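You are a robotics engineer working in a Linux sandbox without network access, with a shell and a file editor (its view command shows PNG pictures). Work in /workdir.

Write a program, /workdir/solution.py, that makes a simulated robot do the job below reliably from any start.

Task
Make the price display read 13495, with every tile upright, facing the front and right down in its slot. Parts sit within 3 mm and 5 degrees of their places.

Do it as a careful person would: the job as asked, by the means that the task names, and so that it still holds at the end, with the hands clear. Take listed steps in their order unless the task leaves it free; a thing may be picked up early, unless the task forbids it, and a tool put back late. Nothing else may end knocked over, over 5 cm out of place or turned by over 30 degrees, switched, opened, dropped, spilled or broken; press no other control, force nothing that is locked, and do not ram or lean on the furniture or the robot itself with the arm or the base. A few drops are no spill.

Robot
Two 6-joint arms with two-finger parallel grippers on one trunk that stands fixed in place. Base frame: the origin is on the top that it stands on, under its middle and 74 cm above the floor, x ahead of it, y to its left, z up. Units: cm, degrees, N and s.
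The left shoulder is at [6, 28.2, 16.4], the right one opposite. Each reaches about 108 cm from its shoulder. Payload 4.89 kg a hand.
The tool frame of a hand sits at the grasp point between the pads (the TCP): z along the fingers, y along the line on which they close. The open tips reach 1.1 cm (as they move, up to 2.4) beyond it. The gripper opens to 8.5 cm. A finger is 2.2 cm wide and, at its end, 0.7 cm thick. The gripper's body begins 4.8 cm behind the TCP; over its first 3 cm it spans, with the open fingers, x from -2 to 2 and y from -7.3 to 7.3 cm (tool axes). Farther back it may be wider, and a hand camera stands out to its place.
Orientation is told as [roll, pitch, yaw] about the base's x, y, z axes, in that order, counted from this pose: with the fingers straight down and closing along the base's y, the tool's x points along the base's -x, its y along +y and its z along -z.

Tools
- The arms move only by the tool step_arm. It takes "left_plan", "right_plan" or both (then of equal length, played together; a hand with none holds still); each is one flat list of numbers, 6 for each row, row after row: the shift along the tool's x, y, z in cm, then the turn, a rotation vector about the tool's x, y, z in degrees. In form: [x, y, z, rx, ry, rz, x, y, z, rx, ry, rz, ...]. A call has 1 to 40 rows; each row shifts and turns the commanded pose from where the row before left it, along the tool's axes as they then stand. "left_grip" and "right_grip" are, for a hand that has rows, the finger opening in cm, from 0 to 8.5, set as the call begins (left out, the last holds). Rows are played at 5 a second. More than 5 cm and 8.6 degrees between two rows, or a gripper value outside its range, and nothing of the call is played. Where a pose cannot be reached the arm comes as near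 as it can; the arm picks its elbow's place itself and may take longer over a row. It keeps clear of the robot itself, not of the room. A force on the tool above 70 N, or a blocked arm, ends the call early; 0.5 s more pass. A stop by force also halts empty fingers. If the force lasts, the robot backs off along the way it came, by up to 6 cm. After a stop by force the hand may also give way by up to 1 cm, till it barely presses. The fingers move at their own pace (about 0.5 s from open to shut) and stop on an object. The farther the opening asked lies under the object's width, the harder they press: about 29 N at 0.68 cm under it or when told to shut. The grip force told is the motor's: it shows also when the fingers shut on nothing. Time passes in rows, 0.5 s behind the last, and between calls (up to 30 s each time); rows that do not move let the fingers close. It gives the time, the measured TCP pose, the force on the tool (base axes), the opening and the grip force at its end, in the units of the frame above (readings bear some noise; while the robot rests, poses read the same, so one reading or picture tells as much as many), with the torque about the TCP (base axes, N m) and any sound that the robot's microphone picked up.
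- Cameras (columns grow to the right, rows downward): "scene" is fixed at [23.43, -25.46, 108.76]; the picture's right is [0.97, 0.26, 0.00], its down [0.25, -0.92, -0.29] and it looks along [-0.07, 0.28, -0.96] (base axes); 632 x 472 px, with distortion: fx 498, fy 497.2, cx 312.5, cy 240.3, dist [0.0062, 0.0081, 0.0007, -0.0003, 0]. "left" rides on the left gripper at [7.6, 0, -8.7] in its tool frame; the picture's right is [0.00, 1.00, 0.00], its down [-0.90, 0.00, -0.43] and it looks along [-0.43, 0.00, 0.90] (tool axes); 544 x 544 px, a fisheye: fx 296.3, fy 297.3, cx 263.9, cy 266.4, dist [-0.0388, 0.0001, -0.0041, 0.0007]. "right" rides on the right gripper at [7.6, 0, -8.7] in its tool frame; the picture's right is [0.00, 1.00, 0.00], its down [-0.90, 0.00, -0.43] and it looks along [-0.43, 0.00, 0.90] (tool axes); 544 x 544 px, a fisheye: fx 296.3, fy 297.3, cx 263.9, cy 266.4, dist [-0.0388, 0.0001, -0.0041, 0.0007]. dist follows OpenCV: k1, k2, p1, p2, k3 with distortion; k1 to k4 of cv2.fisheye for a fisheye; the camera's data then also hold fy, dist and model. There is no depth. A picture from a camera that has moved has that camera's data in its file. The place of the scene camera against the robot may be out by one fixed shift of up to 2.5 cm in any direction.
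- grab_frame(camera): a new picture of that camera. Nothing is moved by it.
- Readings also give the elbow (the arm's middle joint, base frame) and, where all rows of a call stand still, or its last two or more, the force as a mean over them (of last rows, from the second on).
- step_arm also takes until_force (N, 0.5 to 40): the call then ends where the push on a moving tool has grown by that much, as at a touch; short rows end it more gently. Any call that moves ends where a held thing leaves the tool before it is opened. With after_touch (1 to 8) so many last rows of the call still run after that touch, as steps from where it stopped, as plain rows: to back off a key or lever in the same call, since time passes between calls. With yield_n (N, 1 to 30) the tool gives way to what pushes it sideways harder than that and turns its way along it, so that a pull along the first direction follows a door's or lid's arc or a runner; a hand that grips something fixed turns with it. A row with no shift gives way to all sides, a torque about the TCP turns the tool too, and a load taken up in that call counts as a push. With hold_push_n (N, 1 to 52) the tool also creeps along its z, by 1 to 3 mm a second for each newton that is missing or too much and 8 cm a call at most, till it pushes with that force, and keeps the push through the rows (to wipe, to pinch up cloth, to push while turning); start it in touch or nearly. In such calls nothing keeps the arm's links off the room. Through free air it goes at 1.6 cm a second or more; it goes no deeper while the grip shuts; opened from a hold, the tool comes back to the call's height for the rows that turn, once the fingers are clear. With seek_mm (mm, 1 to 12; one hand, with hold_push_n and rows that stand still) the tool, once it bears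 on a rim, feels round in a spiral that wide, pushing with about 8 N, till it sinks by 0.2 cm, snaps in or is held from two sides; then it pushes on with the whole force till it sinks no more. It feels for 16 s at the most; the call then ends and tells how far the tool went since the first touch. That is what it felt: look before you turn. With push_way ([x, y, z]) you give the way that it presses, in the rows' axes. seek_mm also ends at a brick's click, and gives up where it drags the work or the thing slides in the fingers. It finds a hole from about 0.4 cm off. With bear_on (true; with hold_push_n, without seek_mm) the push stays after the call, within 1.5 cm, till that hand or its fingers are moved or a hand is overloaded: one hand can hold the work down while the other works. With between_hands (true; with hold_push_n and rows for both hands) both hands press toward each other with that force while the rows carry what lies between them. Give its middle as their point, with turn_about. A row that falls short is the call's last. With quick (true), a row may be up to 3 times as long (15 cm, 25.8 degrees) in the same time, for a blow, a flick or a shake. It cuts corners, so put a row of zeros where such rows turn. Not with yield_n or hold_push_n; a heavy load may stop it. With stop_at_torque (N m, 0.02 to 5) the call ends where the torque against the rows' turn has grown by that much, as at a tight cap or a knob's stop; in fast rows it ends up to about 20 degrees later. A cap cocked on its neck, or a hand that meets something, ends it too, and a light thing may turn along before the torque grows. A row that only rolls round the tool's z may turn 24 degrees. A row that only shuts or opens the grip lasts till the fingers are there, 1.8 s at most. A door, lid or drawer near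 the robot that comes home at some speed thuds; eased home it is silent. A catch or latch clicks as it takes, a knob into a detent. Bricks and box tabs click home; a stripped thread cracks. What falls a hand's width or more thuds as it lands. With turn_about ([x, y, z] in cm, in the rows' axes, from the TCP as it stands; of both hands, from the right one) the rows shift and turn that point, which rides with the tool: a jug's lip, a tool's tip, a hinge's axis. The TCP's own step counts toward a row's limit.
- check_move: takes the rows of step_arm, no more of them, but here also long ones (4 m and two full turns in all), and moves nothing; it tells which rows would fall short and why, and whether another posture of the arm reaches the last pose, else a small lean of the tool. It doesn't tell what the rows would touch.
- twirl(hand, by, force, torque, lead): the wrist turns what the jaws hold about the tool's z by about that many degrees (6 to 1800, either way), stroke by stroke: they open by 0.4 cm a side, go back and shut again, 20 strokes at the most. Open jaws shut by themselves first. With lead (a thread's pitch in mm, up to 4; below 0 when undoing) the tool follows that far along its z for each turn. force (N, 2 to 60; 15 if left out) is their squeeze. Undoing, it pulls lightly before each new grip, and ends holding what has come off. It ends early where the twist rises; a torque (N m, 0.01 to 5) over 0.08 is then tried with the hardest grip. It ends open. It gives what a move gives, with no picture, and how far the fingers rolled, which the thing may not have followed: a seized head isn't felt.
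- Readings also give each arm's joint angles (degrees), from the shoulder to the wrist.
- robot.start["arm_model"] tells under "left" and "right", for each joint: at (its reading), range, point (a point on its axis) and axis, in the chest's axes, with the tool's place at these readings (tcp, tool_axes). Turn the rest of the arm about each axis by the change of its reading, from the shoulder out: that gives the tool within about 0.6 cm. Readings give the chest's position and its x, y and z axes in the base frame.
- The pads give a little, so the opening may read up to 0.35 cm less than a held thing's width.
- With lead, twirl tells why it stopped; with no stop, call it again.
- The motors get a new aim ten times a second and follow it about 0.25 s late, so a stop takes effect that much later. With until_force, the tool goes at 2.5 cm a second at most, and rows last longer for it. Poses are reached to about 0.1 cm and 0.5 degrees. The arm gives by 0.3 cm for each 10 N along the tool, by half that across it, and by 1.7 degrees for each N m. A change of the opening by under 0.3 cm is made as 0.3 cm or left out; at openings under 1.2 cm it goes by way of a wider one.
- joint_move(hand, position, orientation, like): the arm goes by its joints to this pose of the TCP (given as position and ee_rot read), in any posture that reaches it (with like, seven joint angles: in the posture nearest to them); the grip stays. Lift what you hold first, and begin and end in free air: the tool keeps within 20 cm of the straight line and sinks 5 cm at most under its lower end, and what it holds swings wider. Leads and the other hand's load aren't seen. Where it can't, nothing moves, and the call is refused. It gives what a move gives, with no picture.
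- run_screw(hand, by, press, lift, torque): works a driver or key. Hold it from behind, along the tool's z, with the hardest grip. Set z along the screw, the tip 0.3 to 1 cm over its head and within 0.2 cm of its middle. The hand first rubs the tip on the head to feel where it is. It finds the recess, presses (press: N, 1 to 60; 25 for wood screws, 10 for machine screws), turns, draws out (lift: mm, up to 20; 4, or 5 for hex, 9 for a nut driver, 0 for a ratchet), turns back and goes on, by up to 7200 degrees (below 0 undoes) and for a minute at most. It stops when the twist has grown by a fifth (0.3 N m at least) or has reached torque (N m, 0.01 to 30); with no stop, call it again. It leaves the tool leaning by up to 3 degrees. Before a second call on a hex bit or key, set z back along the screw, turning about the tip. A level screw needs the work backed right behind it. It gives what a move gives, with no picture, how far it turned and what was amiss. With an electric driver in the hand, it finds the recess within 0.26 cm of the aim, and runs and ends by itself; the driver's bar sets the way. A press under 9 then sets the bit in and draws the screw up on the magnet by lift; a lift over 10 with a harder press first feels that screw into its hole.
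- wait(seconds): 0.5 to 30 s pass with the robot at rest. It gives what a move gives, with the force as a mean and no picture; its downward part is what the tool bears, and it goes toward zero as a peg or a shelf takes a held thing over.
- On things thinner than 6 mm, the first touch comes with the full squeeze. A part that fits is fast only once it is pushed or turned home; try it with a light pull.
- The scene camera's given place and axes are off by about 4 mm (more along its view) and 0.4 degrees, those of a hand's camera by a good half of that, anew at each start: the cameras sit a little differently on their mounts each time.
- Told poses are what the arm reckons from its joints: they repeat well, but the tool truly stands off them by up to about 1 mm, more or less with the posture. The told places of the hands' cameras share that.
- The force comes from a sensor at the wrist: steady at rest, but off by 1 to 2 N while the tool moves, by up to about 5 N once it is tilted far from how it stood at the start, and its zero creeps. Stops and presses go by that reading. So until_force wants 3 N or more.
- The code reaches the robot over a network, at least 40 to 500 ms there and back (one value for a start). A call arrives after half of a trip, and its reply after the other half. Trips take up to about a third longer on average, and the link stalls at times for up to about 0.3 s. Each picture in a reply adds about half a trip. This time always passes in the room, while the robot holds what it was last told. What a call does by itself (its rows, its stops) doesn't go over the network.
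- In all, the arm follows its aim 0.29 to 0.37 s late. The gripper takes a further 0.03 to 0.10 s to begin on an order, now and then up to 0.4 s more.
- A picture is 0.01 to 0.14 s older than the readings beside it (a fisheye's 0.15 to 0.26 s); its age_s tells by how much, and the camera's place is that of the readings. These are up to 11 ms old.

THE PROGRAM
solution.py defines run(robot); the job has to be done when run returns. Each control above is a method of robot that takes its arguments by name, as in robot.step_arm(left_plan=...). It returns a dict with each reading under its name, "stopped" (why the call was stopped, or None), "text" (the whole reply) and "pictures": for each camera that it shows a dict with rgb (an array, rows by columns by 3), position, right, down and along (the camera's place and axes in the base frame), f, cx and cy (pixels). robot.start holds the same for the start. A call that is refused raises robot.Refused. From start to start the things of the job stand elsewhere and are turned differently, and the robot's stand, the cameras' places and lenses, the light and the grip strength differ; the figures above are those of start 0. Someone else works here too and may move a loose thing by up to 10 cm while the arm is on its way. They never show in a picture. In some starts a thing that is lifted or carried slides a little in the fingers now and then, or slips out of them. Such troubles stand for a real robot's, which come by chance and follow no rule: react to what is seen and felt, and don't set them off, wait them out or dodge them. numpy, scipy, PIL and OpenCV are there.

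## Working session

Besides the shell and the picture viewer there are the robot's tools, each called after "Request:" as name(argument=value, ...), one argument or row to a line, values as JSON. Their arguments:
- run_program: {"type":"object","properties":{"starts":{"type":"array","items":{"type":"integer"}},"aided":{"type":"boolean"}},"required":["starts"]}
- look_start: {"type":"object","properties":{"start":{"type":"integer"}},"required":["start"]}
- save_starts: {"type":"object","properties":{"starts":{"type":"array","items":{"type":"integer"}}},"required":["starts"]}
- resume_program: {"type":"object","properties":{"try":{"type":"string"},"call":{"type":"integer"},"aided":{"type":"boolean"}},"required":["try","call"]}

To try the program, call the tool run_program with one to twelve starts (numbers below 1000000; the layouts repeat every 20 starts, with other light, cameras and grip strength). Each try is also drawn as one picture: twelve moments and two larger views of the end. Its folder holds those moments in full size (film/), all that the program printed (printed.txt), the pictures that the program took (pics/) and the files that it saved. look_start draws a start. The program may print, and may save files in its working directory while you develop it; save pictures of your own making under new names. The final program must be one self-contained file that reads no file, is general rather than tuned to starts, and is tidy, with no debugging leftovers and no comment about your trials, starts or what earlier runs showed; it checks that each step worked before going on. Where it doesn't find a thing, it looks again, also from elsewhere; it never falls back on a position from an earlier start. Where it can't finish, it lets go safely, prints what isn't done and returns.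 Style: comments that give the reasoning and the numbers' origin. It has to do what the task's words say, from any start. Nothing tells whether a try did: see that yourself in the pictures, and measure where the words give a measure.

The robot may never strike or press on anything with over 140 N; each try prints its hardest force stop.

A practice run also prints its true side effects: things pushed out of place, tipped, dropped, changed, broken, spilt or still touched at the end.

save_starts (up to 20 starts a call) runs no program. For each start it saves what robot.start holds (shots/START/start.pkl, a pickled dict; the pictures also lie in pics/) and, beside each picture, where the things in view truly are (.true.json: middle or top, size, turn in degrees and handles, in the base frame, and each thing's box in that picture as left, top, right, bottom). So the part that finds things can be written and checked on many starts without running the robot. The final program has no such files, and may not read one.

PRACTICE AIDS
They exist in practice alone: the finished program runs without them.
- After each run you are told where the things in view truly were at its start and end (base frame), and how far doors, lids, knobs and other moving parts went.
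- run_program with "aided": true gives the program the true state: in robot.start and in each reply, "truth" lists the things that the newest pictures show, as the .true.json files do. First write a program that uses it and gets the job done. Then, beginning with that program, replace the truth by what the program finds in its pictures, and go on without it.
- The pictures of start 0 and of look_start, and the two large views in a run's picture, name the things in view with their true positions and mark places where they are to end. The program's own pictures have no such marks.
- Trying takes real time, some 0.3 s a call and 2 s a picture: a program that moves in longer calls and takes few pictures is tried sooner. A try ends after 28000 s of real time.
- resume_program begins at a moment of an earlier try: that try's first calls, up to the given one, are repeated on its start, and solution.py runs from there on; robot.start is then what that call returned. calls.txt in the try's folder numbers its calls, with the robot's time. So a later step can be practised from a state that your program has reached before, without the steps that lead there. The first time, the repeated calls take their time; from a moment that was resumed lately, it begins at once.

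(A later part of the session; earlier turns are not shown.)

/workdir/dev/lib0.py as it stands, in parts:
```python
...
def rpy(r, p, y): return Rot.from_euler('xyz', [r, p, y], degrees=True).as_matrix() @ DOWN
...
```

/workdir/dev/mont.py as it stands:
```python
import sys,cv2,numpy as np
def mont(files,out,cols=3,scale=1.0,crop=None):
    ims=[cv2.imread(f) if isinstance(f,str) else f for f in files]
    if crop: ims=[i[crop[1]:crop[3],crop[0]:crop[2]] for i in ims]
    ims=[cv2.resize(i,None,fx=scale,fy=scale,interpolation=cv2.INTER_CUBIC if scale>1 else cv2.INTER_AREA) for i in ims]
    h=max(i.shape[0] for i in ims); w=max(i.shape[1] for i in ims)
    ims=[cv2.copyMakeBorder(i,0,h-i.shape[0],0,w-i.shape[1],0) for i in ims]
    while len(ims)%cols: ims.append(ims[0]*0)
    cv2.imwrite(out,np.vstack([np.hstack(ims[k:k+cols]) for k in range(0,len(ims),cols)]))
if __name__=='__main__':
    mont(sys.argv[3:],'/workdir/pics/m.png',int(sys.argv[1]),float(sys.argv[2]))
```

View /workdir/runs/004_start16/film.png

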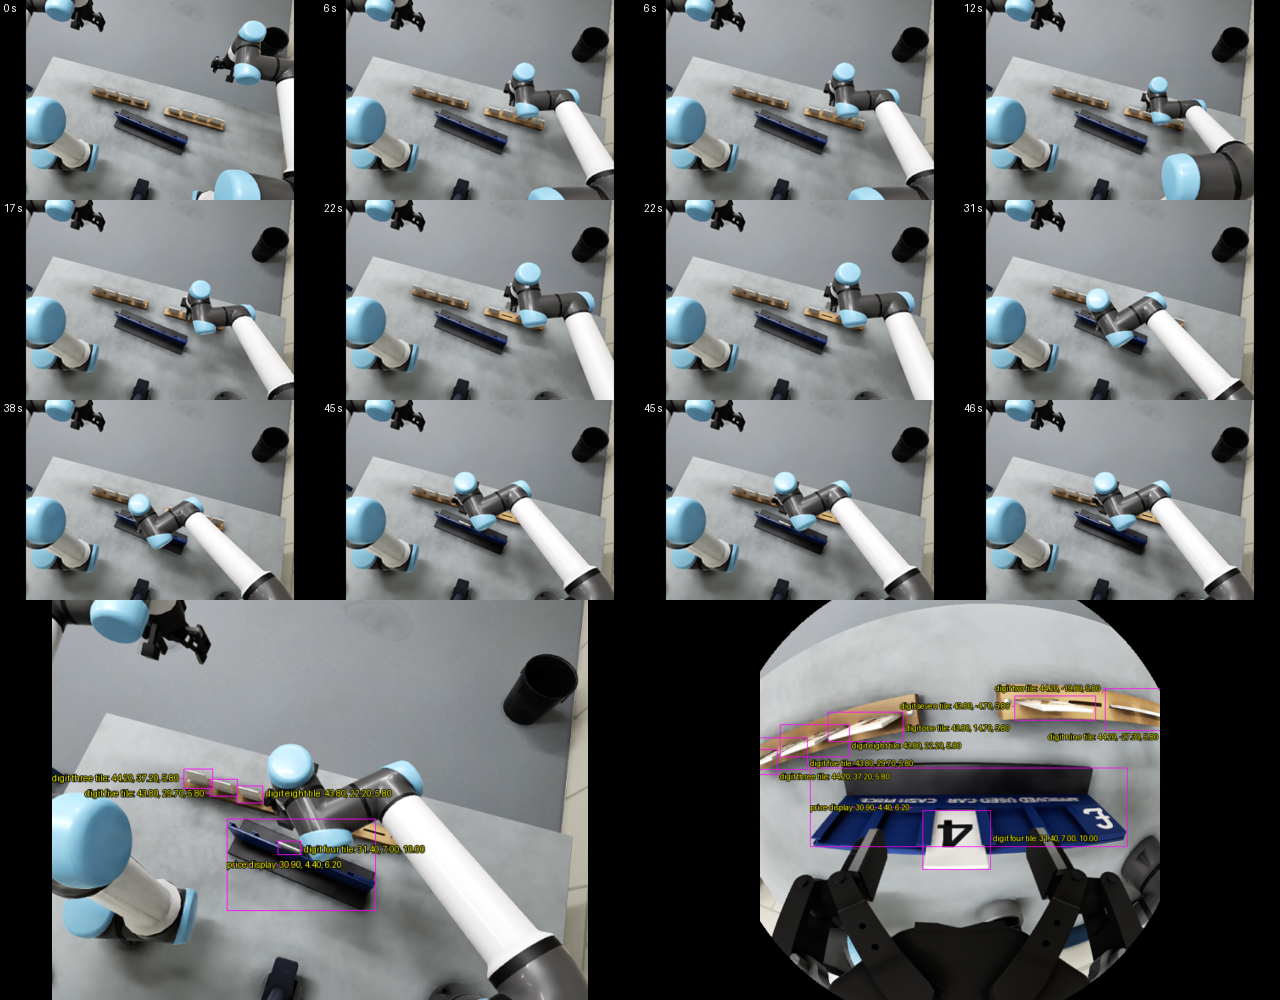

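```bash
cd /workdir/dev; python3 - <<'E'
import pickle,numpy as np
from lib0 import rpy
for s in [0,1,5,9,14]:
    S=pickle.load(open(f'/workdir/shots/{s}/start.pkl','rb'))
    for h in ['left','right']:
        p=S['pictures'][h];R=rpy(*S[h+'_ee_rot'])
        print(s,h,np.round(R.T@(p['position']-S[h+'_position']),2),np.round(R.T@p['along'],4),np.round(R.T@p['right'],4),p['cx'],p['cy'],p['dist'])
E
cat > p_motion.py <<'E'
import numpy as np
import cv2
from scipy.spatial.transform import Rotation

UP = np.array([0.0, 0.0, 1.0])
FINGERS_DOWN = np.diag([-1.0, 1.0, -1.0])
HANDS = ('left', 'right')


def turn(axis, degrees):
    x, y, z = axis
    cross = np.array([[0, -z, y], [z, 0, -x], [-y, x, 0]])
    a = np.radians(degrees)
    return np.eye(3) + np.sin(a) * cross + (1 - np.cos(a)) * cross @ cross


def unit(v):
    return v / np.linalg.norm(v)


def pose(point, yaw, lean):
    return np.array([*point, yaw, lean], float)


def axes_of(p):
    return turn(UP, p[3]) @ FINGERS_DOWN @ turn([0, 1, 0], p[4])


def between(a, b, step, degrees):
    d = b - a
    count = max(1, int(np.ceil(max(np.linalg.norm(d[:3]) / step, np.hypot(d[3], d[4]) / degrees))))
    return [a + d * (k + 1) / count for k in range(count)]


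class Linkage:
    def __init__(self, start, side):
        model, joints = start['arm_model'][side], [0, 1, 3, 4, 5, 6]
        chest = np.array(start['chest position'])
        self.at, self.range = np.array(model['at'])[joints], np.array(model['range'])[joints]
        self.point = np.array(model['point'])[joints] + chest
        self.axis = np.array([unit(np.array(model['axis'][j])) for j in joints])
        self.tcp = np.array(model['tcp']) + chest
        self.tool = Rotation.from_matrix(np.array(model['tool_axes']).T).as_matrix()
        base, shoulder, elbow, wrist1, wrist2, flange = self.point
        out, z = unit(shoulder - base), self.tool[:, 2]
        elbow2, wrist3 = elbow + out * np.dot(shoulder - elbow, out), flange - 10 * z
        def tool(*p):
            return self.tcp + self.tool @ p
        rods = [(0, base - 12 * UP, base + 2 * UP, 6.5), (1, base, shoulder + 2.5 * out, 6.3),
                (1, shoulder, elbow2, 5.0), (2, elbow, elbow2 + 2 * out, 6.0), (2, elbow, wrist1, 4.2),
                (3, wrist1 - 2 * out, wrist2 + 1.5 * out, 4.5), (4, wrist2 - 2 * unit(wrist3 - wrist2), wrist3, 4.5),
                (4, wrist3 - 2 * z, flange, 4.5), (5, flange, tool(0, 0, -8), 4.0),
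                (5, tool(0, -4.5, -6), tool(0, 4.5, -6), 2.0), (5, tool(7.6, 0, -9.7), tool(4, 0, -12), 2.8),
                (5, tool(0, 0, -4), tool(0, 0, -1), 2.0)]
        balls = [(link, *(a + k * (b - a)), radius) for link, a, b, radius in rods
                 for k in np.linspace(0, 1, int(np.linalg.norm(b - a) / 2.5) + 2)]
        balls = np.array(balls)
        self.link, self.centre, self.radius = balls[:, 0].astype(int), balls[:, 1:4], balls[:, 4]

    def frames(self, q):
        rot, shift, rots, shifts = np.eye(3), np.zeros(3), [], []
        for j in range(6):
            step = turn(self.axis[j], q[j] - self.at[j])
            shift = shift + rot @ (self.point[j] - step @ self.point[j])
            rot = rot @ step
            rots.append(rot)
            shifts.append(shift)
        return np.array(rots), np.array(shifts)

    def solve(self, p, q):
        q, goal = np.array(q, float), axes_of(p)
        for _ in range(25):
            rots, shifts = self.frames(q)
            tcp = rots[5] @ self.tcp + shifts[5]
            miss = np.r_[p[:3] - tcp, 30 * Rotation.from_matrix(goal @ (rots[5] @ self.tool).T).as_rotvec()]
            if np.linalg.norm(miss) < 0.05:
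                return q if np.all((q > self.range[:, 0] + 3) & (q < self.range[:, 1] - 3)) and q[2] > 15 else None
            axis = np.einsum('jab,jb->ja', rots, self.axis)
            point = np.einsum('jab,jb->ja', rots, self.point) + shifts
            jac = np.c_[np.cross(axis, tcp - point), 30 * axis]
            step = np.degrees(np.linalg.solve(jac @ jac.T + 0.1 * np.eye(6), jac @ miss))
            q += step * min(1, 20 / np.abs(step).max())
        return None

    def balls(self, q):
        rots, shifts = self.frames(q)
        return np.einsum('nab,nb->na', rots[self.link], self.centre) + shifts[self.link]


class Arm:
    def __init__(self, robot, side):
        self.robot, self.side = robot, side
        self.sign = 1 if side == 'left' else -1
        self.linkage = Linkage(robot.start, side)
        self.read(robot.start)
        self.aim_point, self.aim_axes = self.point, self.axes
        self.pose = pose(self.point, robot.start[side + '_ee_rot'][2], 0)

    def read(self, reply):
        self.point = np.array(reply[self.side + '_position'], float)
        self.axes = Rotation.from_euler('xyz', reply[self.side + '_ee_rot'], degrees=True).as_matrix() @ FINGERS_DOWN
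        self.joints = np.array(reply[self.side + '_joint angles'])[[0, 1, 3, 4, 5, 6]]
        self.opening = reply[self.side + '_opening']
        self.force = np.array(reply[self.side + '_force'], float)

    def move(self, *way, step=4.0, grip=None, rest=0, **limits):
        poses, last = [], self.pose
        for goal in way:
            poses += between(last, goal, step, 8.0)
            last = goal
        poses += [last] * rest
        while poses:
            part, poses = poses[:40], poses[40:]
            rows, point, axes = [], self.aim_point, self.aim_axes
            for p in part:
                new = axes_of(p)
                rows += [*(axes.T @ (p[:3] - point)), *np.degrees(Rotation.from_matrix(axes.T @ new).as_rotvec())]
                point, axes = p[:3], new
            order = {self.side + '_plan': [float(v) for v in rows], **limits}
            if grip is not None:
                order[self.side + '_grip'] = grip
            reply = self.robot.step_arm(**order)
            self.read(reply)
            miss = np.linalg.norm(self.point - point)
            log('move', self.side, np.round(part[-1], 2), '->', self.point, reply[self.side + '_ee_rot'], 'F', self.force, 'op', self.opening, 't', reply['clock'], (reply['stopped'] or '')[:150], 'MISS' if miss > 0.5 and not reply['stopped'] else '', reply.get('sound', ''), *[l for l in reply['text'].split('\n') if not l.startswith(('left', 'right', 'chest', 'clock', 'stopped'))])
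            if reply['stopped'] or miss > 0.5:
                line = np.array([q for a, b in zip([self.pose] + part, part) for q in between(a, b, 0.02, 0.5)] + [self.pose])
                self.pose = line[np.argmin([np.linalg.norm(q[:3] - self.point) + np.linalg.norm(axes_of(q) - self.axes) for q in line])]
                self.aim_point, self.aim_axes = self.pose[:3], axes_of(self.pose)
                if np.linalg.norm(self.aim_point - self.point) > 0.5:
                    self.pose = pose(self.point, *self.pose[3:])
                    self.aim_point, self.aim_axes = self.point, self.axes
                return False
            self.pose, self.aim_point, self.aim_axes = part[-1], point, axes
        return True
E
cat > dbg.py <<'E'
import pickle
SHOTS = []
def log(*a): print(*a)
def keep(tag, arm, r):
    pic = dict(r['pictures'][arm.side]); pic['rgb'] = cv2.imencode('.png', pic['rgb'])[1]
    SHOTS.append(dict(tag=tag, side=arm.side, pic=pic, truth=r.get('truth'), point=arm.point, axes=arm.axes, pose=arm.pose, opening=arm.opening))
    pickle.dump(SHOTS[-1], open('shots.pkl', 'ab'))
E
cat > e3.py <<'E'
NAMES = ['one', 'three', 'four', 'nine', 'five']
TR = {}
def look(arm, tag):
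    r = arm.robot.grab_frame(camera=arm.side); keep(tag, arm, r)
    for t in r.get('truth', []):
        o = TR.get(t['name'])
        if o and ('display' in t['name']) and o['centre'] != t['centre']: print('DISPLAY MOVED', o['centre'], o['yaw'], t['centre'], t['yaw'])
        TR[t['name']] = t
def disp():
    d = TR['price display']; M = turn(UP, d['yaw'])
    return np.array(d['centre']) * [1, 1, 0], d['yaw'], M[:, 0], -M[:, 1]
def box_gap(B, c, yaw, half):
    return np.linalg.norm(np.maximum(np.abs((B - c) @ turn(UP, yaw)) - half, 0), axis=1)
def park_pose(arm, yaw): return pose([60, 28.3 * arm.sign, 45], yaw, 0)
def clearance(arm, other, way):
    k = arm.linkage; c, yaw, u, n = disp()
    idle = other.linkage.balls(other.linkage.solve(park_pose(other, 0), other.linkage.at))
    q, last, worst = arm.joints, arm.pose, 99
    for g in way:
        for p in between(last, g, 12, 40):
            q = k.solve(p, q)
            if q is None: return -99
            B = k.balls(q); m = k.link < 5; a, b = k.link >= 4, k.link <= 1
            worst = min(worst, (box_gap(B[m], c + 7.5 * UP, yaw, [19.2, .8, 7.5]) - k.radius[m]).min(),
                (np.linalg.norm(B[a][:, None] - B[b], axis=2) - k.radius[a][:, None] - k.radius[b]).min(),
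                (np.linalg.norm(B[:, None] - idle, axis=2) - k.radius[:, None] - other.linkage.radius).min(),
                (np.linalg.norm(B[:, :2] - [-3, 0], axis=1) - k.radius - 2.5).min())
        last = g
    return worst
def run(robot):
    for t in robot.start['truth']: TR[t['name']] = t
    arms = [Arm(robot, h) for h in HANDS]
    for a in arms: a.move(park_pose(a, 0))
    for a in arms:
        a.move(pose([52, 14 * a.sign, 32], -168 * a.sign, -25), rest=2, grip=8.5); look(a, 'survey')
        c, yaw, u, n = disp(); y0 = yaw - 90 - 180 * a.sign
        m = c - u * 0
        a.move(pose(m + n * 8 + 21 * UP, y0 + 10 * a.sign, -10), rest=2); look(a, 'cal1')
        a.move(pose(m + n * 7 + u * a.sign * -4 + 21 * UP, y0 + 90 * a.sign, 0), rest=2); look(a, 'cal2')
        a.move(pose(m + n * 2 + 23 * UP, y0 + 180 * a.sign, 0), rest=2); look(a, 'cal3')
        a.move(park_pose(a, 0))
    for i, nm in enumerate(NAMES):
        name = f'digit {nm} tile'; t = np.array(TR[name]['centre']) * [1, 1, 0]; t[0] = round(t[0]); c, yaw, u, n = disp()
        sl = c + u * (-9.95 + 6.3 * i) + 0.2 * n; X = np.array([1., 0, 0]); opts = []
        for a, o in (arms, arms[::-1]):
            for off in (0, -180):
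                for lean in (0, -15, -30):
                    w = [pose(t + 9 * X + 20 * UP, 90 + off, lean), pose(t + 11 * UP, 90 + off, lean), pose(t + 27 * UP, 90 + off, lean), pose(sl + 5 * n + 27 * UP, yaw + off, lean), pose(sl + 15 * UP, yaw + off, lean)]
                    g = clearance(a, o, w)
                    opts.append((min(g, 4.5) + lean * 0.02 + 0.001 * g - 0.002 * np.linalg.norm(t - a.linkage.point[0]) - 0.05 * ((off == 0) == (a.sign > 0)), g, a, o, off, lean))
        _, g, a, o, off, lean = max(opts, key=lambda r: r[0])
        print('=== tile', nm, a.side, off, lean, 'clearance', round(g, 1))
        if np.linalg.norm(o.pose[:3] - park_pose(o, 0)[:3]) > 1: o.move(park_pose(o, 0))
        zg = 10.8 + 2.4 * np.cos(np.radians(lean)) + 1.1 * np.sin(np.radians(-lean)) - 2.2
        side = turn(UP, 90 + off)[:, 0] * (-2.0 * np.sin(np.radians(-lean)))
        a.move(pose(t + 9 * X + 28 * UP, 90 + off, lean), pose(t + 9 * X + 20 * UP, 90 + off, lean), rest=2, grip=3.0); look(a, f'inspect{i}')
        t = np.array(TR[name]['centre']) * [1, 1, 0]; t[0] = round(t[0])
        a.move(pose(t + side + 16 * UP, 90 + off, lean), rest=2); look(a, f'over{i}')
        a.move(pose(t + side + zg * UP, 90 + off, lean), step=1.0)
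        a.move(a.pose, grip=0.0, rest=2); look(a, f'grasp{i}')
        def inhand(tag):
            look(a, tag); T = TR[name]; e = np.round(a.axes.T @ (np.array(T['centre']) - a.point), 2)
            print('   inhand', tag, e, T['tilt'], T['yaw'], T['size'], T['centre'], 'op', a.opening); return e
        inhand(f'grasp{i}')
        a.move(a.pose + [0, 0, 3, 0, 0], step=0.7)
        a.move(pose([*a.pose[:2], 27], 90 + off, lean), rest=2, step=3); inhand(f'lift{i}')
        c, yaw, u, n = disp(); sl = c + u * (-9.95 + 6.3 * i) + 0.2 * n
        a.move(pose(sl + 5 * n + 27 * UP, yaw + off, lean), rest=2, step=3); inhand(f'front{i}')
        if a.opening < 0.2: print('LOST'); continue
        c, yaw, u, n = disp(); sl = c + u * (-9.95 + 6.3 * i) + 0.2 * n
        d = a.point - np.array(TR[name]['centre'])
        a.move(pose(sl + d * [1, 1, 0] + 27 * UP, yaw + off, lean), pose(sl + d + 18.0 * UP, yaw + off, lean), step=1.5, rest=2); inhand(f'hover{i}')
        if a.opening < 0.2: print('LOST'); continue
        h = a.pose + [*((sl - np.array(TR[name]['centre'])) * [1, 1, 0]), 0, 0]
        for dn, du in [(0, 0), (.15, 0), (-.15, 0), (0, .15), (0, -.15), (.15, .15), (-.15, -.15)]:
            g = h + [*(n * dn + u * du), 0, 0]
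            a.move(g)
            if a.move(g - [0, 0, 2.5, 0, 0], step=0.2, until_force=5): break
            print('BLOCKED', a.point[2] - h[2]); a.move(g)
        else:
            inhand(f'stuck{i}'); print('STUCK'); return
        a.move(g - [0, 0, 8.3, 0, 0], step=0.3, until_force=6); inhand(f'seat{i}')
        a.move(a.pose, grip=2.0, rest=2)
        a.move(a.pose + [0, 0, 5, 0, 0], step=1.5)
        a.move(pose([*a.pose[:2], 27], *a.pose[3:]))
    for a in arms: a.move(park_pose(a, 0))
    a = arms[1]; c, yaw, u, n = disp()
    a.move(pose(c + n * 10 + 21 * UP, min(yaw + 90, 180), -25), rest=2, grip=8.5); look(a, 'final')
    a.move(park_pose(a, 90))
E
cat p_motion.py dbg.py e3.py > ../solution.py
```

```text
0 left [ 7.7   0.07 -8.73] [-4.294e-01  8.000e-04  9.031e-01] [ 5.e-04  1.e+00 -6.e-04] 263.9 266.4 [-0.0388  0.0001 -0.0041  0.0007]
0 right [ 7.57 -0.02 -8.79] [-4.290e-01  7.000e-04  9.033e-01] [ 1.3e-03  1.0e+00 -2.0e-04] 263.9 266.4 [-0.0388  0.0001 -0.0041  0.0007]
1 left [ 7.69  0.   -8.73] [-4.287e-01 -2.000e-04  9.035e-01] [0.0018 1.     0.001 ] 263.9 266.4 [-0.0388  0.0001 -0.0041  0.0007]
1 right [ 7.57 -0.02 -8.8 ] [-4.288e-01 -2.000e-04  9.034e-01] [8.e-04 1.e+00 6.e-04] 263.9 266.4 [-0.0388  0.0001 -0.0041  0.0007]
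5 left [ 7.56 -0.12 -8.72] [-4.307e-01 -2.000e-04  9.025e-01] [6.e-04 1.e+00 5.e-04] 263.9 266.4 [-0.0388  0.0001 -0.0041  0.0007]
5 right [ 7.6  -0.02 -8.78] [-4.312e-01 -9.000e-04  9.023e-01] [6.0e-04 1.0e+00 1.3e-03] 263.9 266.4 [-0.0388  0.0001 -0.0041  0.0007]
9 left [ 7.59  0.11 -8.7 ] [-0.4312 -0.0011  0.9022] [-1.5e-03  1.0e+00  5.0e-04] 263.9 266.4 [-0.0388  0.0001 -0.0041  0.0007]
9 right [ 7.57  0.   -8.77] [-4.302e-01 -8.000e-04  9.027e-01] [-1.e-03  1.e+00  6.e-04] 263.9 266.4 [-0.0388  0.0001 -0.0041  0.0007]
14 left [ 7.61  0.13 -8.7 ] [-4.309e-01  9.000e-04  9.024e-01] [ 8.e-04  1.e+00 -6.e-04] 263.9 266.4 [-0.0388  0.0001 -0.0041  0.0007]
14 right [ 7.58  0.02 -8.76] [-0.431  -0.      0.9023] [4.e-04 1.e+00 4.e-04] 263.9 266.4 [-0.0388  0.0001 -0.0041  0.0007]
```

Request:
run_program(
  starts=[16,4],
  aided=true,
)

```text
start 16: the program ran to its end; ended at 258 s after 137 calls; force stops 0; side effects: none; picture: runs/005_start16/film.png
truly, at the start (base frame, cm): price display middle [30.9, 4.4, 6.2], turned 83.0 degrees; digit one tile middle [43.8, 14.7, 5.8], turned 90.0 degrees; digit three tile middle [44.2, 37.2, 5.8], turned 90.0 degrees; digit four tile middle [44.2, -12.3, 5.8], turned 90.0 degrees; digit nine tile middle [44.2, -27.3, 5.8], turned 90.0 degrees; digit five tile middle [43.8, 29.7, 5.8], turned 90.0 degrees; digit two tile middle [44.2, -19.8, 5.8], turned 90.0 degrees; digit seven tile middle [43.8, -4.7, 5.8], turned 90.0 degrees; digit eight tile middle [43.8, 22.2, 5.8], turned 90.0 degrees
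truly, at the end (base frame, cm): price display middle [30.9, 4.4, 6.2], turned 83.0 degrees; digit one tile middle [29.9, -5.6, 10.0], turned 83.0 degrees; digit three tile middle [30.7, 0.8, 10.0], turned 83.0 degrees; digit four tile middle [31.4, 7.0, 10.0], turned 83.0 degrees; digit nine tile middle [32.2, 13.2, 10.0], turned 83.0 degrees; digit five tile middle [33.0, 19.5, 10.0], turned 83.0 degrees; digit eight tile middle [43.8, 22.2, 5.8], turned 90.0 degrees; digit two tile middle [44.2, -19.8, 5.8], turned 90.0 degrees
44.03 29.71 11.03] [0.1, 0.0, -89.8] F [ 0.3  0.8 -0.1] op 3.0 t 215.4   
move left [ 44.   29.7  11.  -90.    0. ] -> [44.02 29.7  11.04] [0.1, 0.0, -89.9] F [0.4 0.8 0.2] op 0.42 t 217.2   
   inhand grasp4 [0.1  0.07 5.24] 0 90.0 [5.7, 0.4, 10.0] [44.1, 29.8, 5.8] op 0.42
move left [ 44.   29.7  14.  -90.    0. ] -> [44.05 29.73 13.98] [0.1, 0.0, -89.8] F [ 0.7  0.5 -0.6] op 0.42 t 220.0   
move left [ 44.   29.7  27.  -90.    0. ] -> [44.08 29.75 27.01] [0.1, 0.0, -89.8] F [ 0.3  0.6 -0.4] op 0.42 t 222.3   
   inhand lift4 [0.05 0.01 5.21] 0 90.0 [5.7, 0.4, 10.0] [44.1, 29.8, 21.8] op 0.42
move left [ 37.92  18.9   27.   -97.     0.  ] -> [37.95 18.94 27.01] [0.0, 0.2, -97.0] F [0.6 0.5 0. ] op 0.42 t 225.0   
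   inhand front4 [0.05 0.04 5.21] 0 83.0 [5.7, 0.4, 10.0] [38.0, 19.0, 21.8] op 0.42
move left [ 32.91  19.45  23.21 -97.     0.  ] -> [32.99 19.47 23.25] [0.0, 0.2, -97.0] F [ 0.7  0.5 -0.1] op 0.42 t 228.2   
   inhand hover4 [0.01 0.01 5.25] 0 83.0 [5.7, 0.4, 10.0] [33.0, 19.5, 18.0] op 0.42
move left [ 32.86  19.46  23.21 -97.     0.  ] -> [32.99 19.47 23.25] [0.0, 0.2, -97.0] F [ 0.7  0.5 -0.1] op 0.42 t 229.7   
move left [ 32.86  19.46  20.71 -97.     0.  ] -> [32.94 19.46 20.77] [0.0, 0.2, -97.0] F [ 0.1  0.3 -0.6] op 0.42 t 233.2   
move left [ 32.86  19.46  14.91 -97.     0.  ] -> [32.94 19.48 15.25] [0.0, 0.2, -96.9] F [-0.2  0.8  0.5] op 0.42 t 238.3 stopped in row 20 (left hand): the force on the tool changed by as much as was asked; the commanded pose now lies on the row's line, as far along as t  
   inhand seat4 [0.01 0.06 5.25] 0 83.0 [5.7, 0.4, 10.0] [33.0, 19.5, 10.0] op 0.42
move left [ 32.86  19.46  15.26 -97.     0.  ] -> [32.94 19.48 15.25] [0.0, 0.2, -96.9] F [0.3 0.7 0.1] op 2.01 t 240.5   
move left [ 32.86  19.46  20.26 -97.     0.  ] -> [32.92 19.46 20.26] [0.0, 0.2, -96.9] F [ 0.3  0.4 -0.4] op 2.01 t 242.2   
move left [ 32.86  19.46  27.   -97.     0.  ] -> [32.91 19.47 27.06] [0.1, 0.2, -96.9] F [ 0.6  0.6 -0.9] op 2.01 t 243.5   
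move left [60.  28.3 45.   0.   0. ] -> [60.07 28.26 44.93] [-0.1, 0.2, 0.0] F [ 0.1  0.7 -0.4] op 2.01 t 247.1   
move right [ 60.  -28.3  45.    0.    0. ] -> [ 59.93 -28.25  45.14] [-0.1, 0.1, 0.4] F [ 0.4 -0.4 -0.1] op 2.01 t 248.2   
move right [ 40.83   3.18  21.   173.   -25.  ] -> [40.48  3.01 21.12] [0.0, -25.1, 173.5] F [ 1.  -0.5  0. ] op 8.51 t 254.0   
move right [ 60.  -28.3  45.   90.    0. ] -> [ 59.94 -28.32  45.2 ] [0.2, 0.0, 90.2] F [ 0.4 -0.3  0. ] op 8.51 t 257.5

start 4: the program ran to its end; ended at 180 s after 101 calls; force stops 0; side effects: ws tile is still touched; picture: runs/005_start4/film.png
truly, at the start (base frame, cm): price display middle [16.9, 13.1, 6.2], turned 95.0 degrees; digit one tile middle [33.8, 24.7, 5.8], turned 90.0 degrees; digit three tile middle [34.2, 47.2, 5.8], turned 90.0 degrees; digit four tile middle [34.2, -2.3, 5.8], turned 90.0 degrees; digit nine tile middle [34.2, -17.3, 5.8], turned 90.0 degrees; digit five tile middle [33.8, 39.7, 5.8], turned 90.0 degrees; digit seven tile middle [33.8, 5.3, 5.8], turned 90.0 degrees; digit two tile middle [34.2, -9.8, 5.8], turned 90.0 degrees; digit eight tile middle [33.8, 32.2, 5.8], turned 90.0 degrees
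truly, at the end (base frame, cm): price display middle [16.9, 13.1, 6.2], turned 95.0 degrees; digit one tile middle [18.0, 3.2, 10.0], turned 95.0 degrees; digit three tile middle [17.4, 9.5, 10.0], turned 95.0 degrees; digit four tile middle [19.2, 16.0, 21.8], turned 95.0 degrees; digit nine tile middle [34.2, -17.3, 5.8], turned 90.0 degrees; digit five tile middle [33.8, 39.7, 5.8], turned 90.0 degrees; digit seven tile middle [33.8, 5.3, 5.8], turned 90.0 degrees; digit eight tile middle [33.8, 32.2, 5.8], turned 90.0 degrees; digit two tile middle [34.2, -9.8, 5.8], turned 90.0 degrees
ght [16.97 15.62 27.   95.    0.  ] -> [19.16 15.81 27.09] [-0.1, 0.0, 95.0] F [ 1.1  0.7 -0.6] op 0.4 t 142.4  MISS 
move right [16.97 15.62 24.5  95.    0.  ] -> [19.16 15.81 27.08] [-0.1, 0.0, 95.0] F [ 0.9  0.9 -0.6] op 0.4 t 146.6  MISS 
BLOCKED 0.0799999999999983
move right [16.97 15.62 27.   95.    0.  ] -> [19.16 15.81 27.09] [-0.1, 0.0, 95.0] F [ 0.8  0.9 -0.6] op 0.4 t 147.6  MISS 
move right [16.67 15.59 27.   95.    0.  ] -> [19.16 15.81 27.09] [-0.1, 0.0, 95.0] F [ 0.8  0.7 -0.5] op 0.4 t 148.6  MISS 
move right [16.67 15.59 24.5  95.    0.  ] -> [19.16 15.81 27.09] [-0.1, 0.0, 95.0] F [ 1.   0.8 -0.5] op 0.4 t 153.1  MISS 
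BLOCKED 0.08999999999999986
move right [16.67 15.59 27.   95.    0.  ] -> [19.16 15.81 27.08] [-0.1, 0.0, 95.0] F [ 0.9  0.7 -0.6] op 0.4 t 154.1  MISS 
move right [16.81 15.75 27.   95.    0.  ] -> [19.16 15.81 27.08] [-0.1, 0.0, 95.0] F [ 0.8  0.5 -0.4] op 0.4 t 155.1  MISS 
move right [16.81 15.75 24.5  95.    0.  ] -> [19.16 15.81 27.08] [-0.1, 0.0, 95.0] F [ 0.7  0.6 -0.8] op 0.4 t 159.5  MISS 
BLOCKED 0.0799999999999983
move right [16.81 15.75 27.   95.    0.  ] -> [19.16 15.81 27.09] [-0.1, 0.0, 95.0] F [ 0.7  0.7 -0.6] op 0.4 t 160.5  MISS 
move right [16.83 15.45 27.   95.    0.  ] -> [19.16 15.81 27.09] [-0.1, 0.0, 95.0] F [ 1.2  0.6 -0.6] op 0.4 t 161.6  MISS 
move right [16.83 15.45 24.5  95.    0.  ] -> [19.16 15.81 27.09] [-0.1, 0.0, 95.0] F [ 1.   0.7 -0.7] op 0.4 t 166.0  MISS 
BLOCKED 0.08999999999999986
move right [16.83 15.45 27.   95.    0.  ] -> [19.16 15.81 27.08] [-0.1, 0.0, 95.0] F [ 0.9  0.8 -0.5] op 0.4 t 167.0  MISS 
move right [16.96 15.76 27.   95.    0.  ] -> [19.16 15.81 27.09] [-0.1, 0.0, 95.0] F [ 0.8  0.8 -0.8] op 0.4 t 168.0  MISS 
move right [16.96 15.76 24.5  95.    0.  ] -> [19.16 15.81 27.08] [-0.1, 0.0, 95.0] F [ 0.7  0.6 -0.6] op 0.4 t 172.2  MISS 
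BLOCKED 0.0799999999999983
move right [16.96 15.76 27.   95.    0.  ] -> [19.16 15.81 27.09] [-0.1, 0.0, 95.0] F [ 0.9  0.7 -0.8] op 0.4 t 173.2  MISS 
move right [16.69 15.44 27.   95.    0.  ] -> [19.16 15.81 27.08] [-0.1, 0.0, 95.0] F [ 0.6  0.7 -0.5] op 0.4 t 174.2  MISS 
move right [16.69 15.44 24.5  95.    0.  ] -> [19.16 15.81 27.08] [-0.1, 0.0, 95.0] F [ 0.8  0.5 -0.5] op 0.4 t 178.6  MISS 
BLOCKED 0.0799999999999983
move right [16.69 15.44 27.   95.    0.  ] -> [19.16 15.81 27.09] [-0.1, 0.0, 95.0] F [ 0.6  0.7 -0.7] op 0.4 t 179.6  MISS 
   inhand stuck2 [-0.19 -0.05  5.29] 0 95.0 [5.7, 0.4, 10.0] [19.2, 16.0, 21.8] op 0.4
STUCK
```

```bash
cd /workdir; grep -n '===\|MISS\|inhand\|BLOCK' runs/005_start4/printed.txt | head -32 | cut -c1-230; echo; grep -n '===\|MISS\|BLOCK\|inhand [lfh]' runs/005_start16/printed.txt | cut -c1-200; ls runs/005_start4/film; python3 dev/mont.py 2 1 runs/005_start4/film/11* runs/005_start4/film/06*
```

```text
13:=== tile one right 0 0 clearance 5.9
18:   inhand grasp0 [-0.09 -0.02  5.31] 0 90.0 [5.7, 0.4, 10.0] [34.0, 24.7, 5.8] op 0.4
21:   inhand lift0 [-0.17 -0.01  5.31] 0 90.0 [5.7, 0.4, 10.0] [34.0, 24.8, 21.8] op 0.4
23:   inhand front0 [-0.16  0.    5.27] 0 95.0 [5.7, 0.4, 10.0] [22.9, 3.7, 21.8] op 0.4
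25:   inhand hover0 [-0.13 -0.04  5.31] 0 95.0 [5.7, 0.4, 10.0] [18.0, 3.1, 18.1] op 0.4
29:   inhand seat0 [-0.11 -0.04  5.32] 0 95.0 [5.7, 0.4, 10.0] [18.0, 3.2, 10.0] op 0.4
33:=== tile three right 0 -30 clearance 4.1
38:   inhand grasp1 [ 1.74 -0.06  5.4 ] 0 90.0 [5.7, 0.4, 10.0] [34.0, 47.3, 5.8] op 0.4
41:   inhand lift1 [ 1.78 -0.04  5.37] 0 90.0 [5.7, 0.4, 10.0] [34.0, 47.3, 21.6] op 0.4
43:   inhand front1 [ 1.79 -0.    5.36] 0 95.0 [5.7, 0.4, 10.0] [22.2, 11.0, 21.6] op 0.4
45:   inhand hover1 [ 1.85 -0.06  5.36] 0 95.0 [5.7, 0.4, 10.0] [17.4, 9.4, 18.1] op 0.4
49:   inhand seat1 [ 1.77 -0.01  5.39] 0 95.0 [5.7, 0.4, 10.0] [17.4, 9.5, 10.0] op 0.4
53:=== tile four right 0 0 clearance 4.3
58:   inhand grasp2 [-0.21 -0.02  5.31] 0 90.0 [5.7, 0.4, 10.0] [34.0, -2.2, 5.8] op 0.4
61:   inhand lift2 [-0.2  -0.05  5.25] 0 90.0 [5.7, 0.4, 10.0] [34.0, -2.2, 21.9] op 0.4
63:   inhand front2 [-0.21 -0.03  5.33] 0 95.0 [5.7, 0.4, 10.0] [21.8, 16.3, 21.8] op 0.4
64:move right [16.85 15.55 23.33 95.    0.  ] -> [19.15 15.81 27.08] [-0.1, 0.0, 95.0] F [ 1.   0.6 -0.4] op 0.4 t 134.7  MISS 
65:   inhand hover2 [-0.18 -0.06  5.28] 0 95.0 [5.7, 0.4, 10.0] [19.2, 16.0, 21.8] op 0.4
66:move right [16.82 15.6  27.   95.    0.  ] -> [19.16 15.81 27.09] [-0.1, 0.0, 95.0] F [ 0.9  0.8 -0.7] op 0.4 t 136.0  MISS 
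67:move right [16.82 15.6  24.5  95.    0.  ] -> [19.16 15.81 27.08] [-0.1, 0.0, 95.0] F [ 0.8  0.5 -0.8] op 0.4 t 140.4  MISS 
68:BLOCKED 0.0799999999999983
69:move right [16.82 15.6  27.   95.    0.  ] -> [19.16 15.81 27.09] [-0.1, 0.0, 95.0] F [ 0.9  0.8 -0.6] op 0.4 t 141.4  MISS 
70:move right [16.97 15.62 27.   95.    0.  ] -> [19.16 15.81 27.09] [-0.1, 0.0, 95.0] F [ 1.1  0.7 -0.6] op 0.4 t 142.4  MISS 
71:move right [16.97 15.62 24.5  95.    0.  ] -> [19.16 15.81 27.08] [-0.1, 0.0, 95.0] F [ 0.9  0.9 -0.6] op 0.4 t 146.6  MISS 
72:BLOCKED 0.0799999999999983
73:move right [16.97 15.62 27.   95.    0.  ] -> [19.16 15.81 27.09] [-0.1, 0.0, 95.0] F [ 0.8  0.9 -0.6] op 0.4 t 147.6  MISS 
74:move right [16.67 15.59 27.   95.    0.  ] -> [19.16 15.81 27.09] [-0.1, 0.0, 95.0] F [ 0.8  0.7 -0.5] op 0.4 t 148.6  MISS 
75:move right [16.67 15.59 24.5  95.    0.  ] -> [19.16 15.81 27.09] [-0.1, 0.0, 95.0] F [ 1.   0.8 -0.5] op 0.4 t 153.1  MISS 
76:BLOCKED 0.08999999999999986
77:move right [16.67 15.59 27.   95.    0.  ] -> [19.16 15.81 27.08] [-0.1, 0.0, 95.0] F [ 0.9  0.7 -0.6] op 0.4 t 154.1  MISS 
78:move right [16.81 15.75 27.   95.    0.  ] -> [19.16 15.81 27.08] [-0.1, 0.0, 95.0] F [ 0.8  0.5 -0.4] op 0.4 t 155.1  MISS 
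79:move right [16.81 15.75 24.5  95.    0.  ] -> [19.16 15.81 27.08] [-0.1, 0.0, 95.0] F [ 0.7  0.6 -0.8] op 0.4 t 159.5  MISS 

13:=== tile one left -180 0 clearance 9.7
21:   inhand lift0 [0.02 0.03 5.24] 0 90.0 [5.7, 0.4, 10.0] [44.0, 14.7, 21.8] op 0.42
23:   inhand front0 [-0.02  0.03  5.17] 0 83.0 [5.7, 0.4, 10.0] [34.9, -6.1, 21.8] op 0.42
25:   inhand hover0 [0.05 0.   5.14] 0 83.0 [5.7, 0.4, 10.0] [29.9, -5.4, 18.0] op 0.42
33:=== tile three left -180 0 clearance 9.7
41:   inhand lift1 [-0.05  0.03  5.27] 0 90.0 [5.7, 0.4, 10.0] [44.0, 37.2, 21.8] op 0.42
43:   inhand front1 [-0.03  0.05  5.37] 0 83.0 [5.7, 0.4, 10.0] [35.7, 0.1, 21.7] op 0.42
45:   inhand hover1 [-0.05  0.06  5.32] 0 83.0 [5.7, 0.4, 10.0] [30.7, 0.8, 18.1] op 0.42
53:=== tile four right 0 0 clearance 9.7
62:   inhand lift2 [0.03 0.   5.23] 0 90.0 [5.7, 0.4, 10.0] [43.9, -12.3, 21.8] op 0.42
64:   inhand front2 [-0.   -0.03  5.3 ] 0 83.0 [5.7, 0.4, 10.0] [36.3, 6.4, 21.8] op 0.42
66:   inhand hover2 [0.02 0.03 5.29] 0 83.0 [5.7, 0.4, 10.0] [31.3, 7.0, 18.1] op 0.42
74:=== tile nine right 0 0 clearance 9.7
82:   inhand lift3 [-0.05  0.04  5.29] 0 90.0 [5.7, 0.4, 10.0] [43.9, -27.2, 21.8] op 0.42
84:   inhand front3 [-0.03  0.03  5.23] 0 83.0 [5.7, 0.4, 10.0] [37.1, 12.7, 21.9] op 0.42
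86:   inhand hover3 [-0.08 -0.01  5.31] 0 83.0 [5.7, 0.4, 10.0] [32.1, 13.3, 18.0] op 0.42
94:=== tile five left -180 0 clearance 9.7
103:   inhand lift4 [0.05 0.01 5.21] 0 90.0 [5.7, 0.4, 10.0] [44.1, 29.8, 21.8] op 0.42
105:   inhand front4 [0.05 0.04 5.21] 0 83.0 [5.7, 0.4, 10.0] [38.0, 19.0, 21.8] op 0.42
107:   inhand hover4 [0.01 0.01 5.25] 0 83.0 [5.7, 0.4, 10.0] [33.0, 19.5, 18.0] op 0.42
00_0s.png
01_17s.png
02_30s.png
03_51s.png
04_64s.png
05_78s.png
06_91s.png
07_107s.png
08_120s.png
09_142s.png
10_162s.png
11_180s.png
```

View /workdir/pics/m.png

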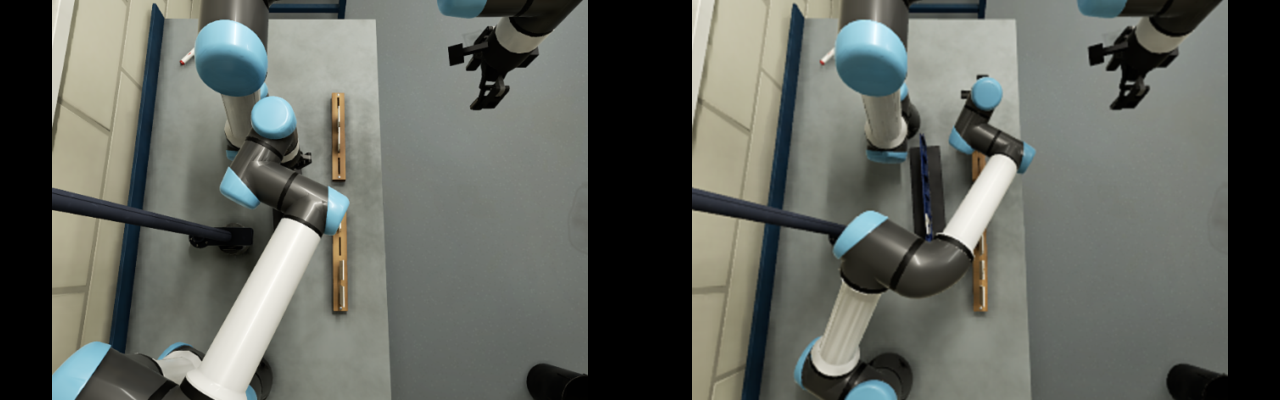

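```bash
cd /workdir/dev; cat > dbg.py <<'E'
import pickle
def log(*a): print(*a, file=open('log.txt', 'a'))
def keep(tag, arm, r):
    pic = dict(r['pictures'][arm.side]); pic['rgb'] = cv2.imencode('.png', pic['rgb'])[1]
    pickle.dump(dict(tag=tag, side=arm.side, pic=pic, truth=r.get('truth'), point=arm.point, axes=arm.axes, pose=arm.pose, opening=arm.opening), open('shots.pkl', 'ab'))
E
cat > e4.py <<'E'
def rows_for(arm, way):
    rows, point, axes = [], arm.aim_point, arm.aim_axes
    for p in way:
        new = axes_of(p)
        rows += [*(axes.T @ (p[:3] - point)), *np.degrees(Rotation.from_matrix(axes.T @ new).as_rotvec())]
        point, axes = p[:3], new
    return [float(v) for v in rows]
def gaps(arm, other, way):
    k = arm.linkage; idle = other.linkage.balls(other.joints); q, last, worst = arm.joints, arm.pose, np.ones(3) * 99
    for g in way:
        for p in between(last, g, 5, 20):
            q = k.solve(p, q)
            if q is None: return None
            B = k.balls(q); a, b = k.link >= 4, k.link <= 1
            worst = np.minimum(worst, [(np.linalg.norm(B[a][:, None] - B[b], axis=2) - k.radius[a][:, None] - k.radius[b]).min(),
                (np.linalg.norm(B[:, None] - idle, axis=2) - k.radius[:, None] - other.linkage.radius).min(),
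                (np.linalg.norm(B[:, :2] - [-3, 0], axis=1) - k.radius - 2.5).min()])
        last = g
    return np.round(worst, 1)
def run(robot):
    arms = [Arm(robot, h) for h in HANDS]
    arms[0].move(pose([45, 28.3, 55], 0, 0)); arms[1].move(pose([45, -28.3, 55], 0, 0))
    print(arms[0].joints)
    rng = np.random.default_rng(0); n = 0; first = True
    while n < 150:
        a, o = arms if rng.random() < 0.5 else arms[::-1]
        p = np.array([rng.uniform(10, 35), rng.uniform(-35, 47), 0]); yaw = rng.choice([90, -90]); lean = rng.choice([0, -15, -30])
        way = [pose([40, p[1], 27], yaw, lean), pose(p + 27 * UP, yaw, lean), pose(p + 14 * UP, yaw, lean)]
        g = gaps(a, o, way)
        if g is None or g.min() > 9 or g.min() < -3: continue
        n += 1
        r = robot.check_move(**{a.side + '_plan': rows_for(a, way)})
        if first: print(r); first = False
        log(a.side, np.round(way[-1], 1).tolist(), g.tolist(), r['text'].replace('\n', ' | '))
E
cat p_motion.py dbg.py e4.py > ../solution.py
```

```text
(no output)
```

Request:
run_program(
  starts=[16],
  aided=true,
)

```text
start 16: the program ran to its end; ended at 58 s after 152 calls; force stops 0; side effects: none; picture: runs/006_start16/film.png
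truly, at the start (base frame, cm): price display middle [30.9, 4.4, 6.2], turned 83.0 degrees; digit one tile middle [43.8, 14.7, 5.8], turned 90.0 degrees; digit three tile middle [44.2, 37.2, 5.8], turned 90.0 degrees; digit four tile middle [44.2, -12.3, 5.8], turned 90.0 degrees; digit nine tile middle [44.2, -27.3, 5.8], turned 90.0 degrees; digit five tile middle [43.8, 29.7, 5.8], turned 90.0 degrees; digit two tile middle [44.2, -19.8, 5.8], turned 90.0 degrees; digit seven tile middle [43.8, -4.7, 5.8], turned 90.0 degrees; digit eight tile middle [43.8, 22.2, 5.8], turned 90.0 degrees
truly, at the end (base frame, cm): price display middle [30.9, 4.4, 6.2], turned 83.0 degrees; digit one tile middle [43.8, 14.7, 5.8], turned 90.0 degrees; digit three tile middle [44.2, 37.2, 5.8], turned 90.0 degrees; digit four tile middle [44.2, -12.3, 5.8], turned 90.0 degrees; digit nine tile middle [44.2, -27.3, 5.8], turned 90.0 degrees; digit five tile middle [43.8, 29.7, 5.8], turned 90.0 degrees
[ 0.6 -5.9 64.4 58.6 90.1  0.6]
{'stopped': None, 'text': 'every row is in reach', 'every row is in reach': '', 'truth': [{'name': 'price display', 'centre': [30.9, 4.4, 6.2], 'size': [38.4, 10.5, 12.4], 'yaw': 83.0, 'tilt': 0, 'foot_top_z': [0.0, 12.4]}, {'name': 'digit one tile', 'centre': [43.8, 14.7, 5.8], 'size': [5.7, 0.4, 10.0], 'yaw': 90.0, 'tilt': 2, 'foot_top_z': [0.8, 10.8]}, {'name': 'digit three tile', 'centre': [44.2, 37.2, 5.8], 'size': [5.7, 0.4, 10.0], 'yaw': 90.0, 'tilt': 2, 'foot_top_z': [0.8, 10.8]}, {'name': 'digit four tile', 'centre': [44.2, -12.3, 5.8], 'size': [5.7, 0.4, 10.0], 'yaw': 90.0, 'tilt': 2, 'foot_top_z': [0.8, 10.8]}, {'name': 'digit nine tile', 'centre': [44.2, -27.3, 5.8], 'size': [5.7, 0.4, 10.0], 'yaw': 90.0, 'tilt': 2, 'foot_top_z':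 [0.8, 10.8]}, {'name': 'digit five tile', 'centre': [43.8, 29.7, 5.8], 'size': [5.7, 0.4, 10.0], 'yaw': 90.0, 'tilt': 2, 'foot_top_z': [0.8, 10.8]}], 'pictures': {}}
```

```bash
cd /workdir; python3 - <<'E'
import re,ast
L=[]
for l in open('runs/006_start16/log.txt'):
    m=re.match(r'(left|right) (\[.*?\]) (\[.*?\]) (.*)',l)
    if m: L.append((m[1],ast.literal_eval(m[2]),ast.literal_eval(m[3]),m[4]))
bad=[l for l in L if 'every row' not in l[3]]
print(len(L),len(bad)); print(bad[0][3]); print(bad[5][3])
for k,nm in enumerate(['self','other','pole']):
    sel=[l for l in L if all(l[2][j]>(8 if j==1 else 5) for j in range(3) if j!=k) and l[2][k]<9]
    print(nm,' '.join(f"{l[2][k]}{'' if 'every row' in l[3] else 'X'}" for l in sorted(sel,key=lambda l:l[2][k])))
E
```

```text
150 58
right hand would fall short: row 1, 2, 3 (row 1: the arm would meet the other arm; short by 15.9 cm and 21.0 degrees; another posture of the arm reaches the last pose)
left hand would fall short: row 3 (row 3: the arm would meet the robot's body; short by 7.2 cm and 0.0 degrees; no clear posture reaches the last pose from here; it does with the tool turned by [0.0, 13.0, -8.0] degrees about the base axes)
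self -2.9X -2.2X -1.4X -1.3X -1.3X -0.2X 0.1X 0.7X 0.9X 2.2 2.4X 2.7X 2.9X 3.8 3.8 4.4 4.6 4.6 4.7 5.2 5.3 5.3 5.7 6.5 6.7 6.7 6.9 7.0 7.3 7.7 7.8 7.8 8.0 8.0 8.0 8.2 8.3 8.3 8.4 8.5 8.6
other -3.0X -2.8X -2.6X -1.8X -1.6X -1.0X -0.8X -0.7X -0.7X -0.6X -0.3X -0.3X -0.3X -0.2X -0.1X -0.0X 0.1X 0.7X 1.0X 1.0 1.1X 1.1X 1.5 1.6X 1.8 1.9X 2.1 2.4 3.4 3.8 3.9 3.9 4.6 4.6 4.7 4.9 5.2 5.2 5.5 5.8 6.0 6.2 6.3 6.3 6.4 6.5 6.6 7.2 7.5 7.5 7.6 7.7 7.9 8.1 8.5 8.6 8.7 8.9
pole 3.2 3.3 3.3 3.5 4.6 5.2 5.4 6.3 6.4 6.6 6.7 6.7 7.0 7.5 7.8 7.9 8.5 8.6 8.8 8.9
```

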